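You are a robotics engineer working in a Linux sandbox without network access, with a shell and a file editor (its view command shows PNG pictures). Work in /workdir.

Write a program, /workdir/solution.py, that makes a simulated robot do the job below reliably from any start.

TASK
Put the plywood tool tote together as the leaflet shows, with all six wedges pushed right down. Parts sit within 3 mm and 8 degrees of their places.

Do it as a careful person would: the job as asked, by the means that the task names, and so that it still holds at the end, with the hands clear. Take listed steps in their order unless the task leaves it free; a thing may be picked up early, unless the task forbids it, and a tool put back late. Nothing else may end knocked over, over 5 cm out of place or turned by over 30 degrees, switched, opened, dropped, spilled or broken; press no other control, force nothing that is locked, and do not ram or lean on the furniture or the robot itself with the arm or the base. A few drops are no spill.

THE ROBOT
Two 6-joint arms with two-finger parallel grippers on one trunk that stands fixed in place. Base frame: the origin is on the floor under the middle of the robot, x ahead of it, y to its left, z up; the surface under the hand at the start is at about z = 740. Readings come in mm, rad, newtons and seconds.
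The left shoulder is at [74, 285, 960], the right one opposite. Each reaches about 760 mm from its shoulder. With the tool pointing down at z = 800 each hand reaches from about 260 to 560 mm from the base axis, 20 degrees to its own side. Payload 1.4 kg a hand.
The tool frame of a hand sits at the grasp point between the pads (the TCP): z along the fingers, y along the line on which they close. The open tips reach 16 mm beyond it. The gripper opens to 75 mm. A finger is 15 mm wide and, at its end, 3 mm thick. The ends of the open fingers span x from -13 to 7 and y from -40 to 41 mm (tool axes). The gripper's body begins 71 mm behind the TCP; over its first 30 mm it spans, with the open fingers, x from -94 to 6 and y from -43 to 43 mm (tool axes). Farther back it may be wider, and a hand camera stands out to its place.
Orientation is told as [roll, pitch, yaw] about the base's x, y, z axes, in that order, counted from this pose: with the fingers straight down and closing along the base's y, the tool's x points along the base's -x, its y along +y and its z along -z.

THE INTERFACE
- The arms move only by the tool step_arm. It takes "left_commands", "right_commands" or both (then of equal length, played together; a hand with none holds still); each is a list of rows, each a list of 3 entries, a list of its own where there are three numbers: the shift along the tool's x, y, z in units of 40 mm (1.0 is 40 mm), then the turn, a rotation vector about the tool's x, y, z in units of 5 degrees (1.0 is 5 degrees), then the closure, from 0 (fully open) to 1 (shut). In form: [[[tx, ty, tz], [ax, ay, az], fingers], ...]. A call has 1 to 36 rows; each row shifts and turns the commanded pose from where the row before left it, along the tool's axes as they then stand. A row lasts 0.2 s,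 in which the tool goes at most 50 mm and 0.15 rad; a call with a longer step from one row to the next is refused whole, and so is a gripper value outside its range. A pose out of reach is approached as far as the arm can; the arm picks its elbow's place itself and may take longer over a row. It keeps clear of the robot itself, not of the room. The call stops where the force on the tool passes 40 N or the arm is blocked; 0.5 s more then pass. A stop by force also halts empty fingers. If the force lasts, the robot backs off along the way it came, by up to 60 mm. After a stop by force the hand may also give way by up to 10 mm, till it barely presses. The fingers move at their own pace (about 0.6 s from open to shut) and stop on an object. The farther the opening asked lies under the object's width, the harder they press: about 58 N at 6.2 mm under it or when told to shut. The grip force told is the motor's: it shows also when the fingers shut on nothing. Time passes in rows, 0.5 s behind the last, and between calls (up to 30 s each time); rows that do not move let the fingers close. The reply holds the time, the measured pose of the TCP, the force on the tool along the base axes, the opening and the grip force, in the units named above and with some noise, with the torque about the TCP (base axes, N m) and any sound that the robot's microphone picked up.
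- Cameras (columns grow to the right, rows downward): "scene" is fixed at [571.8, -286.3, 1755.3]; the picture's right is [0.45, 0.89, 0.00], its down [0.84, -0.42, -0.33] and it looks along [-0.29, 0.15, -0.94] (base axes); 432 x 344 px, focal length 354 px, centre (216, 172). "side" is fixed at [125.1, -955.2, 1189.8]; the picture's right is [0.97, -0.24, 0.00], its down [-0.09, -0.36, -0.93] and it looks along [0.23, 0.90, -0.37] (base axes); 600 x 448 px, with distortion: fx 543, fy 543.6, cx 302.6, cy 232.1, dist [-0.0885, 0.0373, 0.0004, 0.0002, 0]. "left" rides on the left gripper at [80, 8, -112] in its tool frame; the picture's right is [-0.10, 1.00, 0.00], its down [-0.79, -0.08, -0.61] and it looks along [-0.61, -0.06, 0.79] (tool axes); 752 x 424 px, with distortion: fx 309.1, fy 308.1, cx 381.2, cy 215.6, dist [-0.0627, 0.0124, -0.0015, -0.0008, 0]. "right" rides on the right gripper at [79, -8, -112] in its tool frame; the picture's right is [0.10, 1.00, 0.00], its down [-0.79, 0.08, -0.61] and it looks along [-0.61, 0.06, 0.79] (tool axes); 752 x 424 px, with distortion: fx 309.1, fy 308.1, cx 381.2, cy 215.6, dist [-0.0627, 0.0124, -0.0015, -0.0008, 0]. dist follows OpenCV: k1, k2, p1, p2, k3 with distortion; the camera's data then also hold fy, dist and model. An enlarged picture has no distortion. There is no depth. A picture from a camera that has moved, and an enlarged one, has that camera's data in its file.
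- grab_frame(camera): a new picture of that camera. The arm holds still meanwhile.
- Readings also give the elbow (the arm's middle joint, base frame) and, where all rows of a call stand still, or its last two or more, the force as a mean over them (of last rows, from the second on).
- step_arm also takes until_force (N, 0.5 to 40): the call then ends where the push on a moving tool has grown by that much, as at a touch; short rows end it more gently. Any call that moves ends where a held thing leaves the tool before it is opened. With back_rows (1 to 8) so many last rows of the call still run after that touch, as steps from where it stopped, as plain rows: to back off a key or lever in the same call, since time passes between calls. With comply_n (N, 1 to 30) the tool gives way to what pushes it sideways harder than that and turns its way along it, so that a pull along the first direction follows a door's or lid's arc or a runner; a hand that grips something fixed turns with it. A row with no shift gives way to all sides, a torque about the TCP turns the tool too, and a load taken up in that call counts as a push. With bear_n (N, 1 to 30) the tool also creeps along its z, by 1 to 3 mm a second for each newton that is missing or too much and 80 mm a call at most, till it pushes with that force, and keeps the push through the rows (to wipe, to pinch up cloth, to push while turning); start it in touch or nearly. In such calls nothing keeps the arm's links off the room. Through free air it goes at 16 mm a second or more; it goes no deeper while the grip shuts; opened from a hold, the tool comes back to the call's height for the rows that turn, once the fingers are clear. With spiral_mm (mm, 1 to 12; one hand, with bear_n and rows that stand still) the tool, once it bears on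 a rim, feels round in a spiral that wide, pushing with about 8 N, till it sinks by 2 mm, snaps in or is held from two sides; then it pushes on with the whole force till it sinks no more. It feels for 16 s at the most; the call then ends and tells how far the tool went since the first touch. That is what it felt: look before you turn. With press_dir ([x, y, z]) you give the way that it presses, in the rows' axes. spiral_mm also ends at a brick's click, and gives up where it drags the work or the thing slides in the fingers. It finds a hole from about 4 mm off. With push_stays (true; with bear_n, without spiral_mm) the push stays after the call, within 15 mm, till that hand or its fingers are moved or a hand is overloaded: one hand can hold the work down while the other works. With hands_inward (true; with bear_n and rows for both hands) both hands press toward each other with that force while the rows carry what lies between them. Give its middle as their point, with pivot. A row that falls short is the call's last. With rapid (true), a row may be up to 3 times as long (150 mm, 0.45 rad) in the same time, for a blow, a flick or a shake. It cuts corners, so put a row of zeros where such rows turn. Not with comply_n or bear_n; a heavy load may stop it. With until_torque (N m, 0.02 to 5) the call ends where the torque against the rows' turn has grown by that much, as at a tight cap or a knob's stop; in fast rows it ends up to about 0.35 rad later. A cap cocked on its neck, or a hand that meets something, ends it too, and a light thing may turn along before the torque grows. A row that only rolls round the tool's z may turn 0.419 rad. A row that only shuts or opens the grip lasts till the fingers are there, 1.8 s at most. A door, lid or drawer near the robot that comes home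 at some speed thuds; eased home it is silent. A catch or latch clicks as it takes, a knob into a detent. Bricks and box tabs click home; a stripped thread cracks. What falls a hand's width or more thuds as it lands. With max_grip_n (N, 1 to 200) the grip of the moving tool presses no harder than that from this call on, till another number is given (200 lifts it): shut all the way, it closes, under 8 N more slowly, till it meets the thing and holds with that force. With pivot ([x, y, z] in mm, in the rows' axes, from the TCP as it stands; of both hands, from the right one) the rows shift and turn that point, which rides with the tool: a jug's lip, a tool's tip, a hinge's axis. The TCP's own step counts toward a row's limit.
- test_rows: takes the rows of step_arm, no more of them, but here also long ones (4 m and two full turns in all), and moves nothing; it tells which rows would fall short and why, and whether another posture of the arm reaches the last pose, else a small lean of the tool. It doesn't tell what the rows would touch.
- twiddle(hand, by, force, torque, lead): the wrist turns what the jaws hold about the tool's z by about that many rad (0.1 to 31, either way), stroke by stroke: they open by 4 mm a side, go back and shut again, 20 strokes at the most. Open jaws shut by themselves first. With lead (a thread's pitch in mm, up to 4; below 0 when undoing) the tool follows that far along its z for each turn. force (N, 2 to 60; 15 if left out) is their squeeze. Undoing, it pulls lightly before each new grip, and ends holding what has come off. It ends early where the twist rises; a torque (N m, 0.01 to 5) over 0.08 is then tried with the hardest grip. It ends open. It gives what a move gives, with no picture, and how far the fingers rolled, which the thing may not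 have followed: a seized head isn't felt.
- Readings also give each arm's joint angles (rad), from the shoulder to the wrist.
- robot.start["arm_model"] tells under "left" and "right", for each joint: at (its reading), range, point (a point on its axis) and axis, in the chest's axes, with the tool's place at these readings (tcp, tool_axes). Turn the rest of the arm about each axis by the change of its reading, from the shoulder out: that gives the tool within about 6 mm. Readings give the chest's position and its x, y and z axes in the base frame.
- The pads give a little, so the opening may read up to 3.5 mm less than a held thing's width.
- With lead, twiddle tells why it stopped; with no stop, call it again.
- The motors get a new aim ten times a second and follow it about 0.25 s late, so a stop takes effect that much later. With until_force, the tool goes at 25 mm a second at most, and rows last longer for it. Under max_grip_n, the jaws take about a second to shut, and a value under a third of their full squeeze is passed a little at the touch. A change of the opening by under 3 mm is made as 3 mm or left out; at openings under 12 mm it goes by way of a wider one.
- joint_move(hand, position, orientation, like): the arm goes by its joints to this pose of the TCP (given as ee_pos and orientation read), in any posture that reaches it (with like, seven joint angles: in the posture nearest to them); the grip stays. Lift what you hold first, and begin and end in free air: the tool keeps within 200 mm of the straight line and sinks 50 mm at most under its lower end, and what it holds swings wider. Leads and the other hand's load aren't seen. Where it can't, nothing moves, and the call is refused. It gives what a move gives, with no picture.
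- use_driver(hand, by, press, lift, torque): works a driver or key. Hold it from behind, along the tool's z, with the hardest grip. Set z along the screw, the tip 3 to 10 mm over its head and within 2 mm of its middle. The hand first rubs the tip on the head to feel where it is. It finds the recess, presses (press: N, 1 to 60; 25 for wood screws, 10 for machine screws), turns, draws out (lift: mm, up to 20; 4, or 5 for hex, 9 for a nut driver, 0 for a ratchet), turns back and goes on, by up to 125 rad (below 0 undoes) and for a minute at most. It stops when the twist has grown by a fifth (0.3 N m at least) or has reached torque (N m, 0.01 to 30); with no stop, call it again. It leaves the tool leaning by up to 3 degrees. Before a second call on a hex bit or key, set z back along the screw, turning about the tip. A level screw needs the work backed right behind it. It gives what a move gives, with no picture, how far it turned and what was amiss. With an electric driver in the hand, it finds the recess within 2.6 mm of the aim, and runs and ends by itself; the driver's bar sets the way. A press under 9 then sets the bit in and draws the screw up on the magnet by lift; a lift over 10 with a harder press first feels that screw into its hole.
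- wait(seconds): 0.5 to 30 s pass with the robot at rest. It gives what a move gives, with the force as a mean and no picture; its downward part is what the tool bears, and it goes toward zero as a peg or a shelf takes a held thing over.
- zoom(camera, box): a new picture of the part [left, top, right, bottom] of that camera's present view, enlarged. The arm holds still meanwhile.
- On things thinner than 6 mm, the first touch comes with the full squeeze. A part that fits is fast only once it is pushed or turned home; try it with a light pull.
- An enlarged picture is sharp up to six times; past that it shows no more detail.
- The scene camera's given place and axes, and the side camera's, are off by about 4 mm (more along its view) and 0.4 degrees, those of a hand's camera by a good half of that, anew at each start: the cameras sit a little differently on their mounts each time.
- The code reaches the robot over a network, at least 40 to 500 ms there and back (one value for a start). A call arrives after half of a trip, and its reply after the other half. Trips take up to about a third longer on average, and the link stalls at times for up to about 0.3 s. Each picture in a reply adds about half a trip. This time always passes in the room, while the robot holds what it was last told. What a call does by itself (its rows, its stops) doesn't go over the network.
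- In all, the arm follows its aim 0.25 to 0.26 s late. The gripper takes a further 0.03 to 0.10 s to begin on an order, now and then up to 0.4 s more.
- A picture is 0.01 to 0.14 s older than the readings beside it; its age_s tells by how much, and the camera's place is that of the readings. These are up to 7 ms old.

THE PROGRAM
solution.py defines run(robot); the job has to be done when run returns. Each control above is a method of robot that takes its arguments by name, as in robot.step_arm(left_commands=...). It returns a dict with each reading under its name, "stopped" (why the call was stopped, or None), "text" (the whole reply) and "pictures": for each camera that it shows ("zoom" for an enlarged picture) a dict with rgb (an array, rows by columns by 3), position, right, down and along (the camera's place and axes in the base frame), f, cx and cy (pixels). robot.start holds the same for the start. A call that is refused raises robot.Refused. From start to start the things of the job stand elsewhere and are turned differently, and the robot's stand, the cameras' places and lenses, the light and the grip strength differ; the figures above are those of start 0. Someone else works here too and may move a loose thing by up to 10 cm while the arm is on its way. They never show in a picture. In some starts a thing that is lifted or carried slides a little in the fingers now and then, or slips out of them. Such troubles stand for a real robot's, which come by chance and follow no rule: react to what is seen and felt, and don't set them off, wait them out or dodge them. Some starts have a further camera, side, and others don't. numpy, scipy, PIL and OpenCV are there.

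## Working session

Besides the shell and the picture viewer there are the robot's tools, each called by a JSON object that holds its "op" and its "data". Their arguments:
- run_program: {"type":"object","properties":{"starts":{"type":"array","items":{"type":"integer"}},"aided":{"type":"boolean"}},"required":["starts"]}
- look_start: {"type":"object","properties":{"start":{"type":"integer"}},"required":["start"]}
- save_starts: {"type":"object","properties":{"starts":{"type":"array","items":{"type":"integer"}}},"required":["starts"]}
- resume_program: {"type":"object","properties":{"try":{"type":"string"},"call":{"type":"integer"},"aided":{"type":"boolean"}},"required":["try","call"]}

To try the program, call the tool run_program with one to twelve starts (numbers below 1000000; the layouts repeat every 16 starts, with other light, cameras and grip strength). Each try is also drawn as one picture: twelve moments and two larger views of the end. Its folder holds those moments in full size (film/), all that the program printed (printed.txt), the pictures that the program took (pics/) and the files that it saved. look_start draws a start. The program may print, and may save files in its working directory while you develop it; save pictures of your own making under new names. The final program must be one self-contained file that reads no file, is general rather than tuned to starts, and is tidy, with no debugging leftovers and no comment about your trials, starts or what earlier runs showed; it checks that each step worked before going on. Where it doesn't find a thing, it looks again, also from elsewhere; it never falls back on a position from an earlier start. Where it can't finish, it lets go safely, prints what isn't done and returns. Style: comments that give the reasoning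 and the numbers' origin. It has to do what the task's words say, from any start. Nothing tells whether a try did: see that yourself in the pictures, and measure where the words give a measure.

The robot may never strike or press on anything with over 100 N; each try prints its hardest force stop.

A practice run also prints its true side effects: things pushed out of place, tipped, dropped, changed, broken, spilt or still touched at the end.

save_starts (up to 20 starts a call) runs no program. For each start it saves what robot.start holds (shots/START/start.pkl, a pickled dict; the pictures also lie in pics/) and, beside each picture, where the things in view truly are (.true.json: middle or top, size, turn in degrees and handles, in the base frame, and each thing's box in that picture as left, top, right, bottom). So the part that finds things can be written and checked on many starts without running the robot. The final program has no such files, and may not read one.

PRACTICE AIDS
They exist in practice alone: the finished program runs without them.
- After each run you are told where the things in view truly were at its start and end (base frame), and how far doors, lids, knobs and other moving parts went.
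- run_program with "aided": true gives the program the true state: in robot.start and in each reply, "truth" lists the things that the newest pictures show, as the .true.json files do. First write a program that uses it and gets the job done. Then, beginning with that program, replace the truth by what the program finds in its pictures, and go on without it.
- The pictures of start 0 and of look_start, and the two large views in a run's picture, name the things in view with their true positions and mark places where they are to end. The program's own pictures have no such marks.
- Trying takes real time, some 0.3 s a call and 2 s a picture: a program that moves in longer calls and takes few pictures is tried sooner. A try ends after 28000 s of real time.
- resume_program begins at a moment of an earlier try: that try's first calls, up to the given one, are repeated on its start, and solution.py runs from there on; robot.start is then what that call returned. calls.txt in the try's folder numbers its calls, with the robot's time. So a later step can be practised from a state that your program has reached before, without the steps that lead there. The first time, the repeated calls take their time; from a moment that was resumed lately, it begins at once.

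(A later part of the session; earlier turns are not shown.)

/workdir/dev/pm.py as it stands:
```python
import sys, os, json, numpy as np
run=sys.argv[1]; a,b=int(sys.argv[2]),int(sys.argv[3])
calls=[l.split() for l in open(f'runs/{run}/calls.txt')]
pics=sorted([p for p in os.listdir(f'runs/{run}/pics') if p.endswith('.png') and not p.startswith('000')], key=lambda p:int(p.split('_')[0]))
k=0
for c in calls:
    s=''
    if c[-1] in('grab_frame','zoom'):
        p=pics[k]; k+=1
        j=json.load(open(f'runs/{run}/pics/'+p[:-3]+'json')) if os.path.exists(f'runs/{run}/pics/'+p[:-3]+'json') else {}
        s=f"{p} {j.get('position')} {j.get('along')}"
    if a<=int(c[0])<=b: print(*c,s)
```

View /workdir/runs/054_start403/film.png

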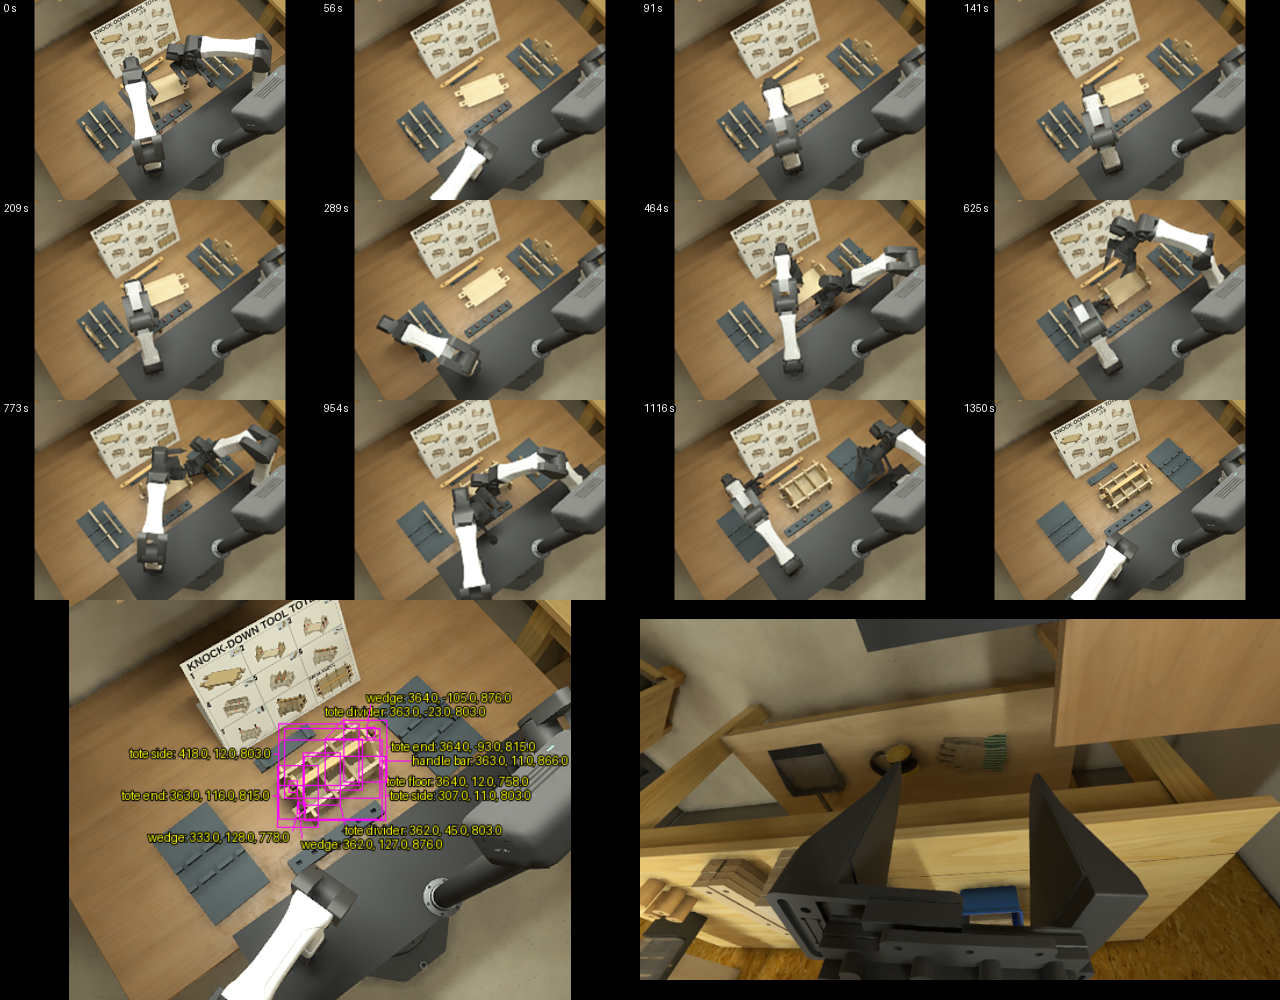

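```bash
cd /workdir && grep -n "def zoom_box" -A10 src/g_bench.py; python build.py && cp solution.py tmp/solution_055.py && rm -rf tmp/src_055 && cp -r src tmp/src_055 && diff tmp/solution_054.py solution.py
```

```text
62:    def zoom_box(self, camera, points, margin):
63-        """The part of the camera's picture that holds the points with margin mm around them."""
64-        whole = Picture(self.lenses[camera.name], camera)
65-        pixels, depth = whole.project(np.atleast_2d(points))
66-        low, high = pixels.min(0), pixels.max(0)
67-        share = ((high - low + 2 * margin * whole.f / max(depth.min(), 50)) / whole.size).max()
68-        half = np.clip(share, 1 / 6, 1) * whole.size / 2        # a picture is sharp up to six times
69-        middle = np.clip((low + high) / 2, half, whole.size - half)
70-        return np.r_[middle - half, middle + half].round()
71-
72-    def picture(self, camera, points=None, margin=30):
3150 lines; longest 120
2516,2517c2516,2519
<                 fit = self.watch(arm, whole=True)
<                 self.check_seen(fit, self.group(seat.on), seat.on.name)
---
>                 fit, group = self.watch(arm, whole=True), self.group(seat.on)
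>                 if not self.is_plausible(fit, group):       # a level hand's camera has only a corner of it in view
>                     above = self.picture(self.scene, corners_of(group + [arm.held]), 45)
>                     self.check_seen(self.fit(fit.pictures + [above], tries=3), group, seat.on.name)
```

{"op": "run_program", "data": {"starts": [411,412,413,414,415,416,417,418,419,420,424,427]}}

```text
start 411: the program ran to its end; ended at 1100 s after 743 calls; force stops 0; side effects: none; picture: runs/055_start411/film.png
truly, at the start (base frame, mm): tote floor middle [532.0, 37.0, 758.0], turned -84.0 degrees; handle bar middle [653.0, 12.0, 767.0], turned -96.0 degrees; tote end middle [486.0, 348.0, 824.0], turned -4.0 degrees; tote side middle [482.0, 294.0, 776.0], turned -4.0 degrees; tote divider middle [478.0, 239.0, 776.0], turned -4.0 degrees; tote end middle [498.0, -423.0, 824.0], turned 10.0 degrees; tote side middle [488.0, -369.0, 776.0], turned 10.0 degrees; tote divider middle [479.0, -315.0, 776.0], turned 10.0 degrees; wedge middle [366.0, 117.0, 770.0], turned -83.0 degrees; wedge middle [372.0, 71.0, 770.0], turned -83.0 degrees; wedge middle [378.0, 25.0, 770.0], turned -83.0 degrees; wedge middle [384.0, -20.0, 770.0], turned -83.0 degrees; wedge middle [389.0, -66.0, 770.0], turned -83.0 degrees; wedge middle [380.0, -165.0, 763.0], turned 179.0 degrees; wedge block middle [381.0, 3.0, 754.0], turned -83.0 degrees; left panel holder middle [482.0, 294.0, 752.0], turned -94.0 degrees
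truly, at the end (base frame, mm): tote floor middle [501.0, 6.0, 758.0], turned -90.0 degrees; handle bar middle [500.0, 5.0, 866.0], turned -90.0 degrees; tote end middle [500.0, 110.0, 815.0], turned 0.0 degrees; tote side middle [445.0, 5.0, 803.0], turned -90.0 degrees; tote divider middle [500.0, 40.0, 803.0], turned 0.0 degrees; tote end middle [501.0, -100.0, 815.0], turned 0.0 degrees; tote side middle [556.0, 6.0, 803.0], turned 90.0 degrees; tote divider middle [500.0, -28.0, 803.0], turned 0.0 degrees; wedge middle [499.0, 121.0, 876.0], turned -89.0 degrees; wedge middle [530.0, 122.0, 778.0], turned 90.0 degrees; wedge middle [470.0, 122.0, 778.0], turned -90.0 degrees; wedge middle [500.0, -111.0, 876.0], turned -90.0 degrees; wedge middle [531.0, -111.0, 778.0], turned -90.0 degrees; wedge middle [472.0, -111.0, 778.0], turned 90.0 degrees
The tote is together and all six wedges are down.

start 412: the program ran to its end; ended at 1219 s after 806 calls; force stops 0; side effects: none; picture: runs/055_start412/film.png
truly, at the start (base frame, mm): tote floor middle [351.0, -62.0, 758.0], turned -94.0 degrees; handle bar middle [505.0, -84.0, 767.0], turned -84.0 degrees; tote end middle [327.0, 280.0, 824.0], turned 20.0 degrees; tote side middle [346.0, 228.0, 776.0], turned 20.0 degrees; tote divider middle [365.0, 177.0, 776.0], turned 20.0 degrees; tote end middle [332.0, -496.0, 824.0], turned -22.0 degrees; tote side middle [353.0, -445.0, 776.0], turned -22.0 degrees; tote divider middle [373.0, -394.0, 776.0], turned -22.0 degrees; wedge middle [210.0, 12.0, 763.0], turned 60.0 degrees; wedge middle [209.0, -87.0, 770.0], turned -87.0 degrees; wedge middle [211.0, -133.0, 770.0], turned -87.0 degrees; wedge middle [213.0, -179.0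, 770.0], turned -87.0 degrees; wedge middle [252.0, -159.0, 763.0], turned 9.0 degrees; wedge middle [218.0, -271.0, 770.0], turned -87.0 degrees; wedge block middle [212.0, -156.0, 754.0], turned -87.0 degrees; left panel holder middle [346.0, 228.0, 752.0], turned -70.0 degrees
truly, at the end (base frame, mm): tote floor middle [376.0, -60.0, 758.0], turned -90.0 degrees; handle bar middle [376.0, -61.0, 866.0], turned -90.0 degrees; tote end middle [376.0, 45.0, 815.0], turned 0.0 degrees; tote side middle [320.0, -60.0, 803.0], turned -90.0 degrees; tote divider middle [376.0, -25.0, 803.0], turned 0.0 degrees; tote end middle [376.0, -165.0, 815.0], turned 0.0 degrees; tote side middle [431.0, -60.0, 803.0], turned 90.0 degrees; tote divider middle [376.0, -93.0, 803.0], turned 0.0 degrees; wedge middle [346.0, 57.0, 778.0], turned 90.0 degrees; wedge middle [407.0, -176.0, 778.0], turned -90.0 degrees; wedge middle [405.0, 57.0, 778.0], turned 90.0 degrees; wedge middle [376.0, 55.0, 876.0], turned -90.0 degrees; wedge middle [376.0, -178.0, 876.0], turned 90.0 degrees; wedge middle [347.0, -176.0, 778.0], turned -90.0 degrees
Hitch: the left hand has fallen short of its aim.
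The tote is together and all six wedges are down.

start 413: the program ran to its end; ended at 1162 s after 790 calls; force stops 0; side effects: none; picture: runs/055_start413/film.png
truly, at the start (base frame, mm): tote floor middle [489.0, -22.0, 758.0], turned 83.0 degrees; handle bar middle [642.0, -146.0, 767.0], turned -68.0 degrees; tote end middle [482.0, 288.0, 824.0], turned -1.0 degrees; tote side middle [480.0, 233.0, 776.0], turned -1.0 degrees; tote divider middle [479.0, 178.0, 776.0], turned -1.0 degrees; tote end middle [500.0, -529.0, 824.0], turned 12.0 degrees; tote side middle [488.0, -475.0, 776.0], turned 12.0 degrees; tote divider middle [476.0, -421.0, 776.0], turned 12.0 degrees; wedge middle [370.0, -5.0, 770.0], turned -90.0 degrees; wedge middle [370.0, -51.0, 770.0], turned -90.0 degrees; wedge middle [370.0, -97.0, 770.0], turned -90.0 degrees; wedge middle [370.0, -143.0, 770.0], turned -90.0 degrees; wedge middle [307.0, -164.0, 746.0], turned 27.0 degrees; wedge middle [370.0, -235.0, 770.0], turned -90.0 degrees; wedge block middle [370.0, -120.0, 754.0], turned -90.0 degrees; left panel holder middle [480.0, 233.0, 752.0], turned -91.0 degrees
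truly, at the end (base frame, mm): tote floor middle [480.0, -42.0, 758.0], turned 90.0 degrees; handle bar middle [480.0, -41.0, 866.0], turned 90.0 degrees; tote end middle [479.0, 63.0, 815.0], turned 0.0 degrees; tote side middle [424.0, -42.0, 803.0], turned -90.0 degrees; tote divider middle [479.0, -7.0, 803.0], turned 0.0 degrees; tote end middle [480.0, -147.0, 815.0], turned 0.0 degrees; tote side middle [535.0, -42.0, 803.0], turned 90.0 degrees; tote divider middle [479.0, -75.0, 803.0], turned 0.0 degrees; wedge middle [510.0, 75.0, 778.0], turned 90.0 degrees; wedge middle [450.0, 75.0, 778.0], turned -90.0 degrees; wedge middle [479.0, 74.0, 876.0], turned -90.0 degrees; wedge middle [481.0, -157.0, 876.0], turned -91.0 degrees; wedge middle [509.0, -158.0, 778.0], turned 90.0 degrees; wedge middle [450.0, -158.0, 778.0], turned -90.0 degrees
Hitch: the hand has met something.
The tote is together and all six wedges are down.

start 414: the program ran to its end; ended at 1266 s after 755 calls; force stops 0; side effects: none; picture: runs/055_start414/film.png
truly, at the start (base frame, mm): tote floor middle [526.0, 107.0, 758.0], turned 79.0 degrees; handle bar middle [654.0, 64.0, 767.0], turned -88.0 degrees; tote end middle [533.0, 439.0, 824.0], turned -7.0 degrees; tote side middle [526.0, 385.0, 776.0], turned -7.0 degrees; tote divider middle [519.0, 330.0, 776.0], turned -7.0 degrees; tote end middle [476.0, -355.0, 824.0], turned -9.0 degrees; tote side middle [485.0, -301.0, 776.0], turned -9.0 degrees; tote divider middle [494.0, -247.0, 776.0], turned -9.0 degrees; wedge middle [376.0, 181.0, 763.0], turned -106.0 degrees; wedge middle [368.0, 98.0, 770.0], turned -94.0 degrees; wedge middle [365.0, 52.0, 770.0], turned -94.0 degrees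; wedge middle [414.0, 20.0, 748.0], turned 77.0 degrees; wedge middle [359.0, -40.0, 770.0], turned -94.0 degrees; wedge middle [356.0, -86.0, 770.0], turned -94.0 degrees; wedge block middle [364.0, 29.0, 754.0], turned -94.0 degrees; left panel holder middle [526.0, 385.0, 752.0], turned -97.0 degrees
truly, at the end (base frame, mm): tote floor middle [489.0, 47.0, 758.0], turned 89.0 degrees; handle bar middle [489.0, 46.0, 866.0], turned -91.0 degrees; tote end middle [491.0, 152.0, 815.0], turned -1.0 degrees; tote side middle [544.0, 47.0, 803.0], turned -91.0 degrees; tote divider middle [489.0, 82.0, 803.0], turned -1.0 degrees; tote end middle [487.0, -57.0, 815.0], turned -1.0 degrees; tote side middle [433.0, 48.0, 803.0], turned 89.0 degrees; tote divider middle [488.0, 14.0, 803.0], turned -1.0 degrees; wedge middle [520.0, 163.0, 778.0], turned -91.0 degrees; wedge middle [461.0, 164.0, 778.0], turned 89.0 degrees; wedge middle [486.0, -70.0, 876.0], turned -92.0 degrees; wedge middle [491.0, 163.0, 876.0], turned 89.0 degrees; wedge middle [457.0, -68.0, 778.0], turned -91.0 degrees; wedge middle [516.0, -69.0, 778.0], turned -91.0 degrees
Hitch: stopped in row 3 (right hand): the held thing left the tool; the commanded pose is now the measured one.
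Hitch: the bar is not to be seen.
The tote is together and all six wedges are down.

start 415: the program ran to its end; ended at 1587 s after 840 calls; force stops 1, the hardest at 40 N; side effects: none; picture: runs/055_start415/film.png
truly, at the start (base frame, mm): tote floor middle [448.0, -10.0, 758.0], turned -89.0 degrees; handle bar middle [607.0, 32.0, 767.0], turned -93.0 degrees; tote end middle [442.0, 403.0, 824.0], turned 9.0 degrees; tote side middle [450.0, 348.0, 776.0], turned 9.0 degrees; tote divider middle [458.0, 294.0, 776.0], turned 9.0 degrees; tote end middle [419.0, -345.0, 824.0], turned -13.0 degrees; tote side middle [431.0, -291.0, 776.0], turned -13.0 degrees; tote divider middle [444.0, -238.0, 776.0], turned -13.0 degrees; wedge middle [275.0, 140.0, 748.0], turned 123.0 degrees; wedge middle [320.0, 99.0, 770.0], turned -90.0 degrees; wedge middle [320.0, 53.0, 770.0], turned -90.0 degrees; wedge middle [320.0, 7.0, 770.0], turned -90.0 degrees; wedge middle [369.0, -42.0, 746.0], turned -122.0 degrees; wedge middle [292.0, -138.0, 763.0], turned -119.0 degrees; wedge block middle [320.0, 30.0, 754.0], turned -90.0 degrees; right panel holder middle [431.0, -291.0, 752.0], turned -103.0 degrees
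truly, at the end (base frame, mm): tote floor middle [477.0, -11.0, 758.0], turned -90.0 degrees; handle bar middle [477.0, -10.0, 866.0], turned -90.0 degrees; tote end middle [476.0, 94.0, 815.0], turned 0.0 degrees; tote side middle [421.0, -12.0, 803.0], turned -90.0 degrees; tote divider middle [476.0, 23.0, 803.0], turned 0.0 degrees; tote end middle [477.0, -116.0, 815.0], turned 0.0 degrees; tote side middle [532.0, -11.0, 803.0], turned 90.0 degrees; tote divider middle [476.0, -46.0, 803.0], turned 0.0 degrees; wedge middle [506.0, 105.0, 778.0], turned 90.0 degrees; wedge middle [446.0, 105.0, 778.0], turned 90.0 degrees; wedge middle [476.0, 106.0, 876.0], turned -89.0 degrees; wedge middle [476.0, -126.0, 876.0], turned -90.0 degrees; wedge middle [448.0, -128.0, 778.0], turned -90.0 degrees; wedge middle [507.0, -127.0, 778.0], turned 91.0 degrees
Hitch: the right hand has fallen short of its aim.
Hitch: the right hand has fallen short of its aim.
Hitch: the right hand has fallen short of its aim.
Hitch: stopped in row 5 (left hand): the force on the tool passed its limit at 40 N (the readings are from after the stop); the commanded pose is now the measured one.
The tote is together and all six wedges are down.

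start 416: the program ran to its end; ended at 1374 s after 852 calls; force stops 0; side effects: none; picture: runs/055_start416/film.png
truly, at the start (base frame, mm): tote floor middle [372.0, -170.0, 758.0], turned -85.0 degrees; handle bar middle [495.0, -148.0, 767.0], turned -97.0 degrees; tote end middle [362.0, 258.0, 824.0], turned -12.0 degrees; tote side middle [350.0, 205.0, 776.0], turned -12.0 degrees; tote divider middle [338.0, 151.0, 776.0], turned -12.0 degrees; tote end middle [379.0, -508.0, 824.0], turned -9.0 degrees; tote side middle [387.0, -454.0, 776.0], turned -9.0 degrees; tote divider middle [396.0, -399.0, 776.0], turned -9.0 degrees; wedge middle [187.0, 28.0, 763.0], turned -118.0 degrees; wedge middle [252.0, -7.0, 763.0], turned -114.0 degrees; wedge middle [188.0, -106.0, 763.0], turned 28.0 degrees; wedge middle [220.0, -143.0, 770.0], turned -90.0 degrees; wedge middle [276.0, -216.0, 746.0], turned -10.0 degrees; wedge middle [220.0, -235.0, 770.0], turned -90.0 degrees; wedge block middle [220.0, -120.0, 754.0], turned -90.0 degrees; left panel holder middle [350.0, 205.0, 752.0], turned -102.0 degrees
truly, at the end (base frame, mm): tote floor middle [367.0, -105.0, 758.0], turned -91.0 degrees; handle bar middle [367.0, -106.0, 866.0], turned -91.0 degrees; tote end middle [368.0, -1.0, 815.0], turned -1.0 degrees; tote side middle [311.0, -105.0, 803.0], turned -91.0 degrees; tote divider middle [367.0, -71.0, 803.0], turned -1.0 degrees; tote end middle [365.0, -211.0, 815.0], turned -1.0 degrees; tote side middle [422.0, -106.0, 803.0], turned 89.0 degrees; tote divider middle [366.0, -139.0, 803.0], turned -1.0 degrees; wedge middle [398.0, 11.0, 778.0], turned 89.0 degrees; wedge middle [365.0, -222.0, 876.0],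 turned -93.0 degrees; wedge middle [395.0, -222.0, 778.0], turned -91.0 degrees; wedge middle [339.0, 11.0, 778.0], turned -91.0 degrees; wedge middle [368.0, 10.0, 876.0], turned -91.0 degrees
Hitch: the right hand has fallen short of its aim.
The tote is together and all six wedges are down.

start 417: the program ran to its end; ended at 1151 s after 747 calls; force stops 0; side effects: none; picture: runs/055_start417/film.png
truly, at the start (base frame, mm): tote floor middle [406.0, -15.0, 758.0], turned -97.0 degrees; handle bar middle [543.0, -81.0, 767.0], turned -87.0 degrees; tote end middle [425.0, 348.0, 824.0], turned -10.0 degrees; tote side middle [415.0, 294.0, 776.0], turned -10.0 degrees; tote divider middle [405.0, 240.0, 776.0], turned -10.0 degrees; tote end middle [391.0, -425.0, 824.0], turned -21.0 degrees; tote side middle [411.0, -374.0, 776.0], turned -21.0 degrees; tote divider middle [430.0, -322.0, 776.0], turned -21.0 degrees; wedge middle [239.0, 108.0, 763.0], turned 28.0 degrees; wedge middle [303.0, 80.0, 763.0], turned -132.0 degrees; wedge middle [315.0, 33.0, 748.0], turned 126.0 degrees; wedge middle [270.0, -43.0, 770.0], turned -90.0 degrees; wedge middle [270.0, -89.0, 770.0], turned -90.0 degrees; wedge middle [238.0, -121.0, 763.0], turned -159.0 degrees; wedge block middle [270.0, -20.0, 754.0], turned -90.0 degrees; right panel holder middle [411.0, -374.0, 752.0], turned -111.0 degrees
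truly, at the end (base frame, mm): tote floor middle [407.0, -9.0, 758.0], turned -89.0 degrees; handle bar middle [407.0, -10.0, 866.0], turned -90.0 degrees; tote end middle [406.0, 96.0, 815.0], turned 1.0 degrees; tote side middle [351.0, -9.0, 803.0], turned -89.0 degrees; tote divider middle [406.0, 26.0, 803.0], turned 1.0 degrees; tote end middle [408.0, -114.0, 815.0], turned 1.0 degrees; tote side middle [462.0, -8.0, 803.0], turned 91.0 degrees; tote divider middle [407.0, -42.0, 803.0], turned 1.0 degrees; wedge middle [407.0, -127.0, 876.0], turned 90.0 degrees; wedge middle [435.0, 108.0, 778.0], turned 91.0 degrees; wedge middle [438.0, -124.0, 778.0], turned -89.0 degrees; wedge middle [406.0, 106.0, 876.0], turned -89.0 degrees; wedge middle [378.0, -125.0, 778.0], turned 91.0 degrees; wedge middle [376.0, 107.0, 778.0], turned 90.0 degrees
The tote is together and all six wedges are down.

start 418: the program ran to its end; ended at 1243 s after 719 calls; force stops 0; side effects: none; picture: runs/055_start418/film.png
truly, at the start (base frame, mm): tote floor middle [516.0, 43.0, 758.0], turned -99.0 degrees; handle bar middle [644.0, 66.0, 767.0], turned -91.0 degrees; tote end middle [517.0, 422.0, 824.0], turned 2.0 degrees; tote side middle [518.0, 367.0, 776.0], turned 2.0 degrees; tote divider middle [519.0, 312.0, 776.0], turned 2.0 degrees; tote end middle [514.0, -370.0, 824.0], turned 0.0 degrees; tote side middle [515.0, -315.0, 776.0], turned 0.0 degrees; tote divider middle [515.0, -260.0, 776.0], turned 0.0 degrees; wedge middle [370.0, 145.0, 770.0], turned -90.0 degrees; wedge middle [336.0, 127.0, 763.0], turned 123.0 degrees; wedge middle [370.0, 53.0, 770.0], turned -90.0 degrees; wedge middle [370.0, 7.0, 770.0],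 turned -90.0 degrees; wedge middle [404.0, -19.0, 763.0], turned -177.0 degrees; wedge middle [403.0, -108.0, 763.0], turned -58.0 degrees; wedge block middle [370.0, 30.0, 754.0], turned -90.0 degrees; right panel holder middle [515.0, -315.0, 752.0], turned -90.0 degrees
truly, at the end (base frame, mm): tote floor middle [484.0, 56.0, 758.0], turned -90.0 degrees; handle bar middle [483.0, 57.0, 866.0], turned -90.0 degrees; tote end middle [483.0, 161.0, 815.0], turned 0.0 degrees; tote side middle [539.0, 56.0, 803.0], turned -90.0 degrees; tote divider middle [483.0, 90.0, 803.0], turned 0.0 degrees; tote end middle [484.0, -48.0, 815.0], turned 0.0 degrees; tote side middle [428.0, 56.0, 803.0], turned 90.0 degrees; tote divider middle [484.0, 22.0, 803.0], turned 0.0 degrees; wedge middle [454.0, 172.0, 778.0], turned -90.0 degrees; wedge middle [514.0, 172.0, 778.0], turned -90.0 degrees; wedge middle [484.0, -59.0, 876.0], turned -90.0 degrees; wedge middle [482.0, 173.0, 876.0], turned -90.0 degrees; wedge middle [455.0, -60.0, 778.0], turned 90.0 degrees; wedge middle [514.0, -60.0, 778.0], turned -90.0 degrees
Hitch: the floor is not where it should be.
The tote is together and all six wedges are down.

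start 419: the program ran to its end; ended at 1302 s after 923 calls; force stops 0; side effects: none; picture: runs/055_start419/film.png
truly, at the start (base frame, mm): tote floor middle [363.0, 34.0, 758.0], turned 77.0 degrees; handle bar middle [505.0, 60.0, 767.0], turned -88.0 degrees; tote end middle [359.0, 442.0, 824.0], turned 4.0 degrees; tote side middle [362.0, 387.0, 776.0], turned 4.0 degrees; tote divider middle [366.0, 333.0, 776.0], turned 4.0 degrees; tote end middle [332.0, -348.0, 824.0], turned 6.0 degrees; tote side middle [326.0, -293.0, 776.0], turned 6.0 degrees; tote divider middle [320.0, -238.0, 776.0], turned 6.0 degrees; wedge middle [193.0, 167.0, 763.0], turned -171.0 degrees; wedge middle [191.0, 75.0, 763.0], turned -98.0 degrees; wedge middle [224.0, 119.0, 770.0], turned -89.0 degrees; wedge middle [225.0, 73.0, 770.0], turned -89.0 degrees; wedge middle [225.0, 27.0, 770.0], turned -89.0 degrees; wedge middle [225.0, -19.0, 770.0], turned -89.0 degrees; wedge block middle [224.0, 96.0, 754.0], turned -89.0 degrees; right panel holder middle [326.0, -293.0, 752.0], turned -84.0 degrees
truly, at the end (base frame, mm): tote floor middle [382.0, 12.0, 758.0], turned 90.0 degrees; handle bar middle [382.0, 14.0, 866.0], turned -90.0 degrees; tote end middle [381.0, 117.0, 815.0], turned 0.0 degrees; tote side middle [437.0, 13.0, 803.0], turned -90.0 degrees; tote divider middle [381.0, 46.0, 803.0], turned 0.0 degrees; tote end middle [382.0, -93.0, 815.0], turned 0.0 degrees; tote side middle [326.0, 12.0, 803.0], turned 90.0 degrees; tote divider middle [382.0, -22.0, 803.0], turned 0.0 degrees; wedge middle [411.0, 128.0, 778.0], turned -90.0 degrees; wedge middle [351.0, 128.0, 778.0], turned 90.0 degrees; wedge middle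 [381.0, 130.0, 876.0], turned -90.0 degrees; wedge middle [353.0, -104.0, 778.0], turned 91.0 degrees; wedge middle [412.0, -104.0, 778.0], turned -90.0 degrees; wedge middle [382.0, -103.0, 876.0], turned -90.0 degrees
The tote is together and all six wedges are down.

start 420: the program ran to its end; ended at 1430 s after 773 calls; force stops 0; side effects: none; picture: runs/055_start420/film.png
truly, at the start (base frame, mm): tote floor middle [551.0, 44.0, 758.0], turned -85.0 degrees; handle bar middle [688.0, -6.0, 767.0], turned -88.0 degrees; tote end middle [537.0, 385.0, 824.0], turned 0.0 degrees; tote side middle [537.0, 330.0, 776.0], turned 0.0 degrees; tote divider middle [537.0, 275.0, 776.0], turned 0.0 degrees; tote end middle [571.0, -401.0, 824.0], turned 12.0 degrees; tote side middle [560.0, -347.0, 776.0], turned 12.0 degrees; tote divider middle [549.0, -293.0, 776.0], turned 12.0 degrees; wedge middle [451.0, 124.0, 763.0], turned 41.0 degrees; wedge middle [448.0, 28.0, 763.0], turned 16.0 degrees; wedge middle [450.0, -19.0, 763.0], turned -17.0 degrees; wedge middle [418.0, -16.0, 770.0], turned -89.0 degrees; wedge middle [454.0, -90.0, 763.0], turned -28.0 degrees; wedge middle [420.0, -108.0, 770.0], turned -89.0 degrees; wedge block middle [418.0, 7.0, 754.0], turned -89.0 degrees; left panel holder middle [537.0, 330.0, 752.0], turned -90.0 degrees
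truly, at the end (base frame, mm): tote floor middle [531.0, 25.0, 758.0], turned -89.0 degrees; handle bar middle [531.0, 23.0, 866.0], turned -88.0 degrees; tote end middle [528.0, 129.0, 815.0], turned 1.0 degrees; tote side middle [475.0, 24.0, 803.0], turned -89.0 degrees; tote divider middle [529.0, 59.0, 803.0], turned 1.0 degrees; tote end middle [533.0, -80.0, 815.0], turned 1.0 degrees; tote side middle [586.0, 26.0, 803.0], turned 91.0 degrees; tote divider middle [531.0, -9.0, 803.0], turned 1.0 degrees; wedge middle [498.0, 141.0, 778.0], turned 91.0 degrees; wedge middle [557.0, 142.0, 778.0], turned -89.0 degrees; wedge middle [527.0, 140.0, 876.0], turned -87.0 degrees; wedge middle [534.0, -93.0, 876.0], turned -88.0 degrees; wedge middle [563.0, -90.0, 778.0], turned -88.0 degrees; wedge middle [504.0, -92.0, 778.0], turned -88.0 degrees
Hitch: no hand can bring a bar to its place.
The tote is together and all six wedges are down.

start 424: the program ran to its end; ended at 1062 s after 730 calls; force stops 0; side effects: none; picture: runs/055_start424/film.png
truly, at the start (base frame, mm): tote floor middle [520.0, -188.0, 758.0], turned 77.0 degrees; handle bar middle [651.0, -170.0, 767.0], turned -90.0 degrees; tote end middle [554.0, 271.0, 824.0], turned -9.0 degrees; tote side middle [545.0, 217.0, 776.0], turned -9.0 degrees; tote divider middle [537.0, 162.0, 776.0], turned -9.0 degrees; tote end middle [509.0, -530.0, 824.0], turned -2.0 degrees; tote side middle [511.0, -475.0, 776.0], turned -2.0 degrees; tote divider middle [513.0, -420.0, 776.0], turned -2.0 degrees; wedge middle [426.0, 56.0, 746.0], turned 80.0 degrees; wedge middle [392.0, -44.0, 770.0], turned -92.0 degrees; wedge middle [391.0, -90.0, 770.0], turned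 -92.0 degrees; wedge middle [389.0, -136.0, 770.0], turned -92.0 degrees; wedge middle [388.0, -182.0, 770.0], turned -92.0 degrees; wedge middle [387.0, -228.0, 770.0], turned -92.0 degrees; wedge block middle [390.0, -113.0, 754.0], turned -92.0 degrees; right panel holder middle [511.0, -475.0, 752.0], turned -92.0 degrees
truly, at the end (base frame, mm): tote floor middle [505.0, -61.0, 758.0], turned 89.0 degrees; handle bar middle [504.0, -62.0, 866.0], turned -91.0 degrees; tote end middle [507.0, 44.0, 815.0], turned -1.0 degrees; tote side middle [449.0, -60.0, 803.0], turned -91.0 degrees; tote divider middle [505.0, -27.0, 803.0], turned -1.0 degrees; tote end middle [503.0, -167.0, 815.0], turned -1.0 degrees; tote side middle [560.0, -63.0, 803.0], turned 89.0 degrees; tote divider middle [504.0, -95.0, 803.0], turned -1.0 degrees; wedge middle [502.0, -178.0, 876.0], turned 89.0 degrees; wedge middle [478.0, 55.0, 778.0], turned -91.0 degrees; wedge middle [538.0, 54.0, 778.0], turned -91.0 degrees; wedge middle [507.0, 54.0, 876.0], turned -91.0 degrees; wedge middle [532.0, -178.0, 778.0], turned -91.0 degrees; wedge middle [472.0, -177.0, 778.0], turned -91.0 degrees
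The tote is together and all six wedges are down.

start 427: the program ran to its end; ended at 1213 s after 746 calls; force stops 0; side effects: none; picture: runs/055_start427/film.png
truly, at the start (base frame, mm): tote floor middle [532.0, 37.0, 758.0], turned -84.0 degrees; handle bar middle [653.0, 12.0, 767.0], turned -96.0 degrees; tote end middle [486.0, 348.0, 824.0], turned -4.0 degrees; tote side middle [482.0, 294.0, 776.0], turned -4.0 degrees; tote divider middle [478.0, 239.0, 776.0], turned -4.0 degrees; tote end middle [498.0, -423.0, 824.0], turned 10.0 degrees; tote side middle [488.0, -369.0, 776.0], turned 10.0 degrees; tote divider middle [479.0, -315.0, 776.0], turned 10.0 degrees; wedge middle [366.0, 117.0, 770.0], turned -83.0 degrees; wedge middle [372.0, 71.0, 770.0], turned -83.0 degrees; wedge middle [378.0, 25.0, 770.0], turned -83.0 degrees; wedge middle [384.0, -20.0, 770.0], turned -83.0 degrees; wedge middle [389.0, -66.0, 770.0], turned -83.0 degrees; wedge middle [380.0, -165.0, 763.0], turned 179.0 degrees; wedge block middle [381.0, 3.0, 754.0], turned -83.0 degrees; left panel holder middle [482.0, 294.0, 752.0], turned -94.0 degrees
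truly, at the end (base frame, mm): tote floor middle [513.0, 20.0, 758.0], turned -88.0 degrees; handle bar middle [512.0, 20.0, 866.0], turned -88.0 degrees; tote end middle [509.0, 125.0, 815.0], turned 2.0 degrees; tote side middle [457.0, 18.0, 803.0], turned -88.0 degrees; tote divider middle [511.0, 54.0, 803.0], turned 2.0 degrees; tote end middle [516.0, -84.0, 815.0], turned 2.0 degrees; tote side middle [568.0, 22.0, 803.0], turned 92.0 degrees; tote divider middle [513.0, -14.0, 803.0], turned 2.0 degrees; wedge middle [479.0, 135.0, 778.0], turned -88.0 degrees; wedge middle [539.0, 137.0, 778.0], turned -88.0 degrees; wedge middle [516.0, -96.0, 876.0], turned -87.0 degrees; wedge middle [508.0, 136.0, 876.0], turned -88.0 degrees; wedge middle [546.0, -95.0, 778.0], turned -88.0 degrees; wedge middle [486.0, -97.0, 778.0], turned 92.0 degrees
The tote is together and all six wedges are down.
```

```bash
cd /workdir && python dev/chk.py <<'EOF'
411: tote floor middle [501.0, 6.0, 758.0], turned -90.0 degrees; handle bar middle [500.0, 5.0, 866.0], turned -90.0 degrees; tote end middle [500.0, 110.0, 815.0], turned 0.0 degrees; tote side middle [445.0, 5.0, 803.0], turned -90.0 degrees; tote divider middle [500.0, 40.0, 803.0], turned 0.0 degrees; tote end middle [501.0, -100.0, 815.0], turned 0.0 degrees; tote side middle [556.0, 6.0, 803.0], turned 90.0 degrees; tote divider middle [500.0, -28.0, 803.0], turned 0.0 degrees; wedge middle [499.0, 121.0, 876.0], turned -89.0 degrees; wedge middle [530.0, 122.0, 778.0], turned 90.0 degrees; wedge middle [470.0, 122.0, 778.0], turned -90.0 degrees; wedge middle [500.0, -111.0, 876.0], turned -90.0 degrees; wedge middle [531.0, -111.0, 778.0], turned -90.0 degrees; wedge middle [472.0, -111.0, 778.0], turned 90.0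 degrees
412: tote floor middle [376.0, -60.0, 758.0], turned -90.0 degrees; handle bar middle [376.0, -61.0, 866.0], turned -90.0 degrees; tote end middle [376.0, 45.0, 815.0], turned 0.0 degrees; tote side middle [320.0, -60.0, 803.0], turned -90.0 degrees; tote divider middle [376.0, -25.0, 803.0], turned 0.0 degrees; tote end middle [376.0, -165.0, 815.0], turned 0.0 degrees; tote side middle [431.0, -60.0, 803.0], turned 90.0 degrees; tote divider middle [376.0, -93.0, 803.0], turned 0.0 degrees; wedge middle [346.0, 57.0, 778.0], turned 90.0 degrees; wedge middle [407.0, -176.0, 778.0], turned -90.0 degrees; wedge middle [405.0, 57.0, 778.0], turned 90.0 degrees; wedge middle [376.0, 55.0, 876.0], turned -90.0 degrees; wedge middle [376.0, -178.0, 876.0], turned 90.0 degrees; wedge middle [347.0, -176.0, 778.0], turned -90.0 degrees
413: tote floor middle [480.0, -42.0, 758.0], turned 90.0 degrees; handle bar middle [480.0, -41.0, 866.0], turned 90.0 degrees; tote end middle [479.0, 63.0, 815.0], turned 0.0 degrees; tote side middle [424.0, -42.0, 803.0], turned -90.0 degrees; tote divider middle [479.0, -7.0, 803.0], turned 0.0 degrees; tote end middle [480.0, -147.0, 815.0], turned 0.0 degrees; tote side middle [535.0, -42.0, 803.0], turned 90.0 degrees; tote divider middle [479.0, -75.0, 803.0], turned 0.0 degrees; wedge middle [510.0, 75.0, 778.0], turned 90.0 degrees; wedge middle [450.0, 75.0, 778.0], turned -90.0 degrees; wedge middle [479.0, 74.0, 876.0], turned -90.0 degrees; wedge middle [481.0, -157.0, 876.0], turned -91.0 degrees; wedge middle [509.0, -158.0, 778.0], turned 90.0 degrees; wedge middle [450.0, -158.0, 778.0], turned -90.0 degrees
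414: tote floor middle [489.0, 47.0, 758.0], turned 89.0 degrees; handle bar middle [489.0, 46.0, 866.0], turned -91.0 degrees; tote end middle [491.0, 152.0, 815.0], turned -1.0 degrees; tote side middle [544.0, 47.0, 803.0], turned -91.0 degrees; tote divider middle [489.0, 82.0, 803.0], turned -1.0 degrees; tote end middle [487.0, -57.0, 815.0], turned -1.0 degrees; tote side middle [433.0, 48.0, 803.0], turned 89.0 degrees; tote divider middle [488.0, 14.0, 803.0], turned -1.0 degrees; wedge middle [520.0, 163.0, 778.0], turned -91.0 degrees; wedge middle [461.0, 164.0, 778.0], turned 89.0 degrees; wedge middle [486.0, -70.0, 876.0], turned -92.0 degrees; wedge middle [491.0, 163.0, 876.0], turned 89.0 degrees; wedge middle [457.0, -68.0, 778.0], turned -91.0 degrees; wedge middle [516.0, -69.0, 778.0], turned -91.0 degrees
415: tote floor middle [477.0, -11.0, 758.0], turned -90.0 degrees; handle bar middle [477.0, -10.0, 866.0], turned -90.0 degrees; tote end middle [476.0, 94.0, 815.0], turned 0.0 degrees; tote side middle [421.0, -12.0, 803.0], turned -90.0 degrees; tote divider middle [476.0, 23.0, 803.0], turned 0.0 degrees; tote end middle [477.0, -116.0, 815.0], turned 0.0 degrees; tote side middle [532.0, -11.0, 803.0], turned 90.0 degrees; tote divider middle [476.0, -46.0, 803.0], turned 0.0 degrees; wedge middle [506.0, 105.0, 778.0], turned 90.0 degrees; wedge middle [446.0, 105.0, 778.0], turned 90.0 degrees; wedge middle [476.0, 106.0, 876.0], turned -89.0 degrees; wedge middle [476.0, -126.0, 876.0], turned -90.0 degrees; wedge middle [448.0, -128.0, 778.0], turned -90.0 degrees; wedge middle [507.0, -127.0, 778.0], turned 91.0 degrees
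416: tote floor middle [367.0, -105.0, 758.0], turned -91.0 degrees; handle bar middle [367.0, -106.0, 866.0], turned -91.0 degrees; tote end middle [368.0, -1.0, 815.0], turned -1.0 degrees; tote side middle [311.0, -105.0, 803.0], turned -91.0 degrees; tote divider middle [367.0, -71.0, 803.0], turned -1.0 degrees; tote end middle [365.0, -211.0, 815.0], turned -1.0 degrees; tote side middle [422.0, -106.0, 803.0], turned 89.0 degrees; tote divider middle [366.0, -139.0, 803.0], turned -1.0 degrees; wedge middle [398.0, 11.0, 778.0], turned 89.0 degrees; wedge middle [365.0, -222.0, 876.0], turned -93.0 degrees; wedge middle [395.0, -222.0, 778.0], turned -91.0 degrees; wedge middle [339.0, 11.0, 778.0], turned -91.0 degrees; wedge middle [368.0, 10.0, 876.0], turned -91.0 degrees
417: tote floor middle [407.0, -9.0, 758.0], turned -89.0 degrees; handle bar middle [407.0, -10.0, 866.0], turned -90.0 degrees; tote end middle [406.0, 96.0, 815.0], turned 1.0 degrees; tote side middle [351.0, -9.0, 803.0], turned -89.0 degrees; tote divider middle [406.0, 26.0, 803.0], turned 1.0 degrees; tote end middle [408.0, -114.0, 815.0], turned 1.0 degrees; tote side middle [462.0, -8.0, 803.0], turned 91.0 degrees; tote divider middle [407.0, -42.0, 803.0], turned 1.0 degrees; wedge middle [407.0, -127.0, 876.0], turned 90.0 degrees; wedge middle [435.0, 108.0, 778.0], turned 91.0 degrees; wedge middle [438.0, -124.0, 778.0], turned -89.0 degrees; wedge middle [406.0, 106.0, 876.0], turned -89.0 degrees; wedge middle [378.0, -125.0, 778.0], turned 91.0 degrees; wedge middle [376.0, 107.0, 778.0], turned 90.0 degrees
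418: tote floor middle [484.0, 56.0, 758.0], turned -90.0 degrees; handle bar middle [483.0, 57.0, 866.0], turned -90.0 degrees; tote end middle [483.0, 161.0, 815.0], turned 0.0 degrees; tote side middle [539.0, 56.0, 803.0], turned -90.0 degrees; tote divider middle [483.0, 90.0, 803.0], turned 0.0 degrees; tote end middle [484.0, -48.0, 815.0], turned 0.0 degrees; tote side middle [428.0, 56.0, 803.0], turned 90.0 degrees; tote divider middle [484.0, 22.0, 803.0], turned 0.0 degrees; wedge middle [454.0, 172.0, 778.0], turned -90.0 degrees; wedge middle [514.0, 172.0, 778.0], turned -90.0 degrees; wedge middle [484.0, -59.0, 876.0], turned -90.0 degrees; wedge middle [482.0, 173.0, 876.0], turned -90.0 degrees; wedge middle [455.0, -60.0, 778.0], turned 90.0 degrees; wedge middle [514.0, -60.0, 778.0], turned -90.0 degrees
419: tote floor middle [382.0, 12.0, 758.0], turned 90.0 degrees; handle bar middle [382.0, 14.0, 866.0], turned -90.0 degrees; tote end middle [381.0, 117.0, 815.0], turned 0.0 degrees; tote side middle [437.0, 13.0, 803.0], turned -90.0 degrees; tote divider middle [381.0, 46.0, 803.0], turned 0.0 degrees; tote end middle [382.0, -93.0, 815.0], turned 0.0 degrees; tote side middle [326.0, 12.0, 803.0], turned 90.0 degrees; tote divider middle [382.0, -22.0, 803.0], turned 0.0 degrees; wedge middle [411.0, 128.0, 778.0], turned -90.0 degrees; wedge middle [351.0, 128.0, 778.0], turned 90.0 degrees; wedge middle [381.0, 130.0, 876.0], turned -90.0 degrees; wedge middle [353.0, -104.0, 778.0], turned 91.0 degrees; wedge middle [412.0, -104.0, 778.0], turned -90.0 degrees; wedge middle [382.0, -103.0, 876.0], turned -90.0 degrees
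420: tote floor middle [531.0, 25.0, 758.0], turned -89.0 degrees; handle bar middle [531.0, 23.0, 866.0], turned -88.0 degrees; tote end middle [528.0, 129.0, 815.0], turned 1.0 degrees; tote side middle [475.0, 24.0, 803.0], turned -89.0 degrees; tote divider middle [529.0, 59.0, 803.0], turned 1.0 degrees; tote end middle [533.0, -80.0, 815.0], turned 1.0 degrees; tote side middle [586.0, 26.0, 803.0], turned 91.0 degrees; tote divider middle [531.0, -9.0, 803.0], turned 1.0 degrees; wedge middle [498.0, 141.0, 778.0], turned 91.0 degrees; wedge middle [557.0, 142.0, 778.0], turned -89.0 degrees; wedge middle [527.0, 140.0, 876.0], turned -87.0 degrees; wedge middle [534.0, -93.0, 876.0], turned -88.0 degrees; wedge middle [563.0, -90.0, 778.0], turned -88.0 degrees; wedge middle [504.0, -92.0, 778.0], turned -88.0 degrees
424: tote floor middle [505.0, -61.0, 758.0], turned 89.0 degrees; handle bar middle [504.0, -62.0, 866.0], turned -91.0 degrees; tote end middle [507.0, 44.0, 815.0], turned -1.0 degrees; tote side middle [449.0, -60.0, 803.0], turned -91.0 degrees; tote divider middle [505.0, -27.0, 803.0], turned -1.0 degrees; tote end middle [503.0, -167.0, 815.0], turned -1.0 degrees; tote side middle [560.0, -63.0, 803.0], turned 89.0 degrees; tote divider middle [504.0, -95.0, 803.0], turned -1.0 degrees; wedge middle [502.0, -178.0, 876.0], turned 89.0 degrees; wedge middle [478.0, 55.0, 778.0], turned -91.0 degrees; wedge middle [538.0, 54.0, 778.0], turned -91.0 degrees; wedge middle [507.0, 54.0, 876.0], turned -91.0 degrees; wedge middle [532.0, -178.0, 778.0], turned -91.0 degrees; wedge middle [472.0, -177.0, 778.0], turned -91.0 degrees
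427: tote floor middle [513.0, 20.0, 758.0], turned -88.0 degrees; handle bar middle [512.0, 20.0, 866.0], turned -88.0 degrees; tote end middle [509.0, 125.0, 815.0], turned 2.0 degrees; tote side middle [457.0, 18.0, 803.0], turned -88.0 degrees; tote divider middle [511.0, 54.0, 803.0], turned 2.0 degrees; tote end middle [516.0, -84.0, 815.0], turned 2.0 degrees; tote side middle [568.0, 22.0, 803.0], turned 92.0 degrees; tote divider middle [513.0, -14.0, 803.0], turned 2.0 degrees; wedge middle [479.0, 135.0, 778.0], turned -88.0 degrees; wedge middle [539.0, 137.0, 778.0], turned -88.0 degrees; wedge middle [516.0, -96.0, 876.0], turned -87.0 degrees; wedge middle [508.0, 136.0, 876.0], turned -88.0 degrees; wedge middle [546.0, -95.0, 778.0], turned -88.0 degrees; wedge middle [486.0, -97.0, 778.0], turned 92.0 degrees
EOF
python dev/pm.py 055_start416 835 860 | cut -c1-130
```

```text
411 seats filled 13 of 13; worst mm 1.9 (wedge) worst deg 1.0 worst z 0.0
412 seats filled 13 of 13; worst mm 2.0 (wedge) worst deg 0.0 worst z 0.0
413 seats filled 13 of 13; worst mm 1.9 (tote divider) worst deg 1.0 worst z 0.0
414 seats filled 13 of 13; worst mm 1.8 (tote divider) worst deg 1.0 worst z 0.0
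415 seats filled 13 of 13; worst mm 1.9 (tote divider) worst deg 1.0 worst z 0.0
416 seats filled 12 of 13; worst mm 1.5 (tote end) worst deg 2.0 worst z 0.0
417 seats filled 13 of 13; worst mm 2.2 (wedge) worst deg 1.0 worst z 0.0
418 seats filled 13 of 13; worst mm 1.4 (wedge) worst deg 0.0 worst z 0.0
419 seats filled 13 of 13; worst mm 2.0 (wedge) worst deg 1.0 worst z 0.0
420 seats filled 13 of 13; worst mm 2.0 (wedge) worst deg 2.0 worst z 0.0
424 seats filled 13 of 13; worst mm 1.5 (tote end) worst deg 0.0 worst z 0.0
427 seats filled 13 of 13; worst mm 1.3 (tote divider) worst deg 1.0 worst z 0.0
835 1341.1 s step_arm 
836 1341.3 s zoom 896_zoom.png [350.7, -63.7, 1018.0] [0.0636, 0.6378, -0.7675]
837 1341.6 s zoom 897_zoom.png [101.4, 150.4, 1123.4] [0.8142, -0.326, -0.4803]
838 1343.9 s step_arm 
839 1344.1 s zoom 899_zoom.png [351.3, -63.3, 1013.2] [0.057, 0.6388, -0.7673]
840 1344.3 s zoom 900_zoom.png [101.4, 150.4, 1123.4] [0.8141, -0.3262, -0.4804]
841 1346.2 s step_arm 
842 1347.3 s step_arm 
843 1349.0 s step_arm 
844 1349.1 s zoom 904_zoom.png [350.4, -65.7, 1046.0] [0.065, 0.6392, -0.7663]
845 1349.4 s zoom 905_zoom.png [101.3, 150.4, 1123.3] [0.8139, -0.3265, -0.4806]
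846 1354.1 s step_arm 
847 1358.2 s step_arm 
848 1358.4 s grab_frame 908_left.png [265.7, 140.1, 1006.6] [0.466, -0.7653, -0.4441]
849 1362.3 s step_arm 
850 1362.5 s grab_frame 910_right.png [324.6, -377.8, 1060.2] [0.4701, 0.6017, -0.6458]
851 1368.8 s step_arm 
852 1374.4 s step_arm 
```

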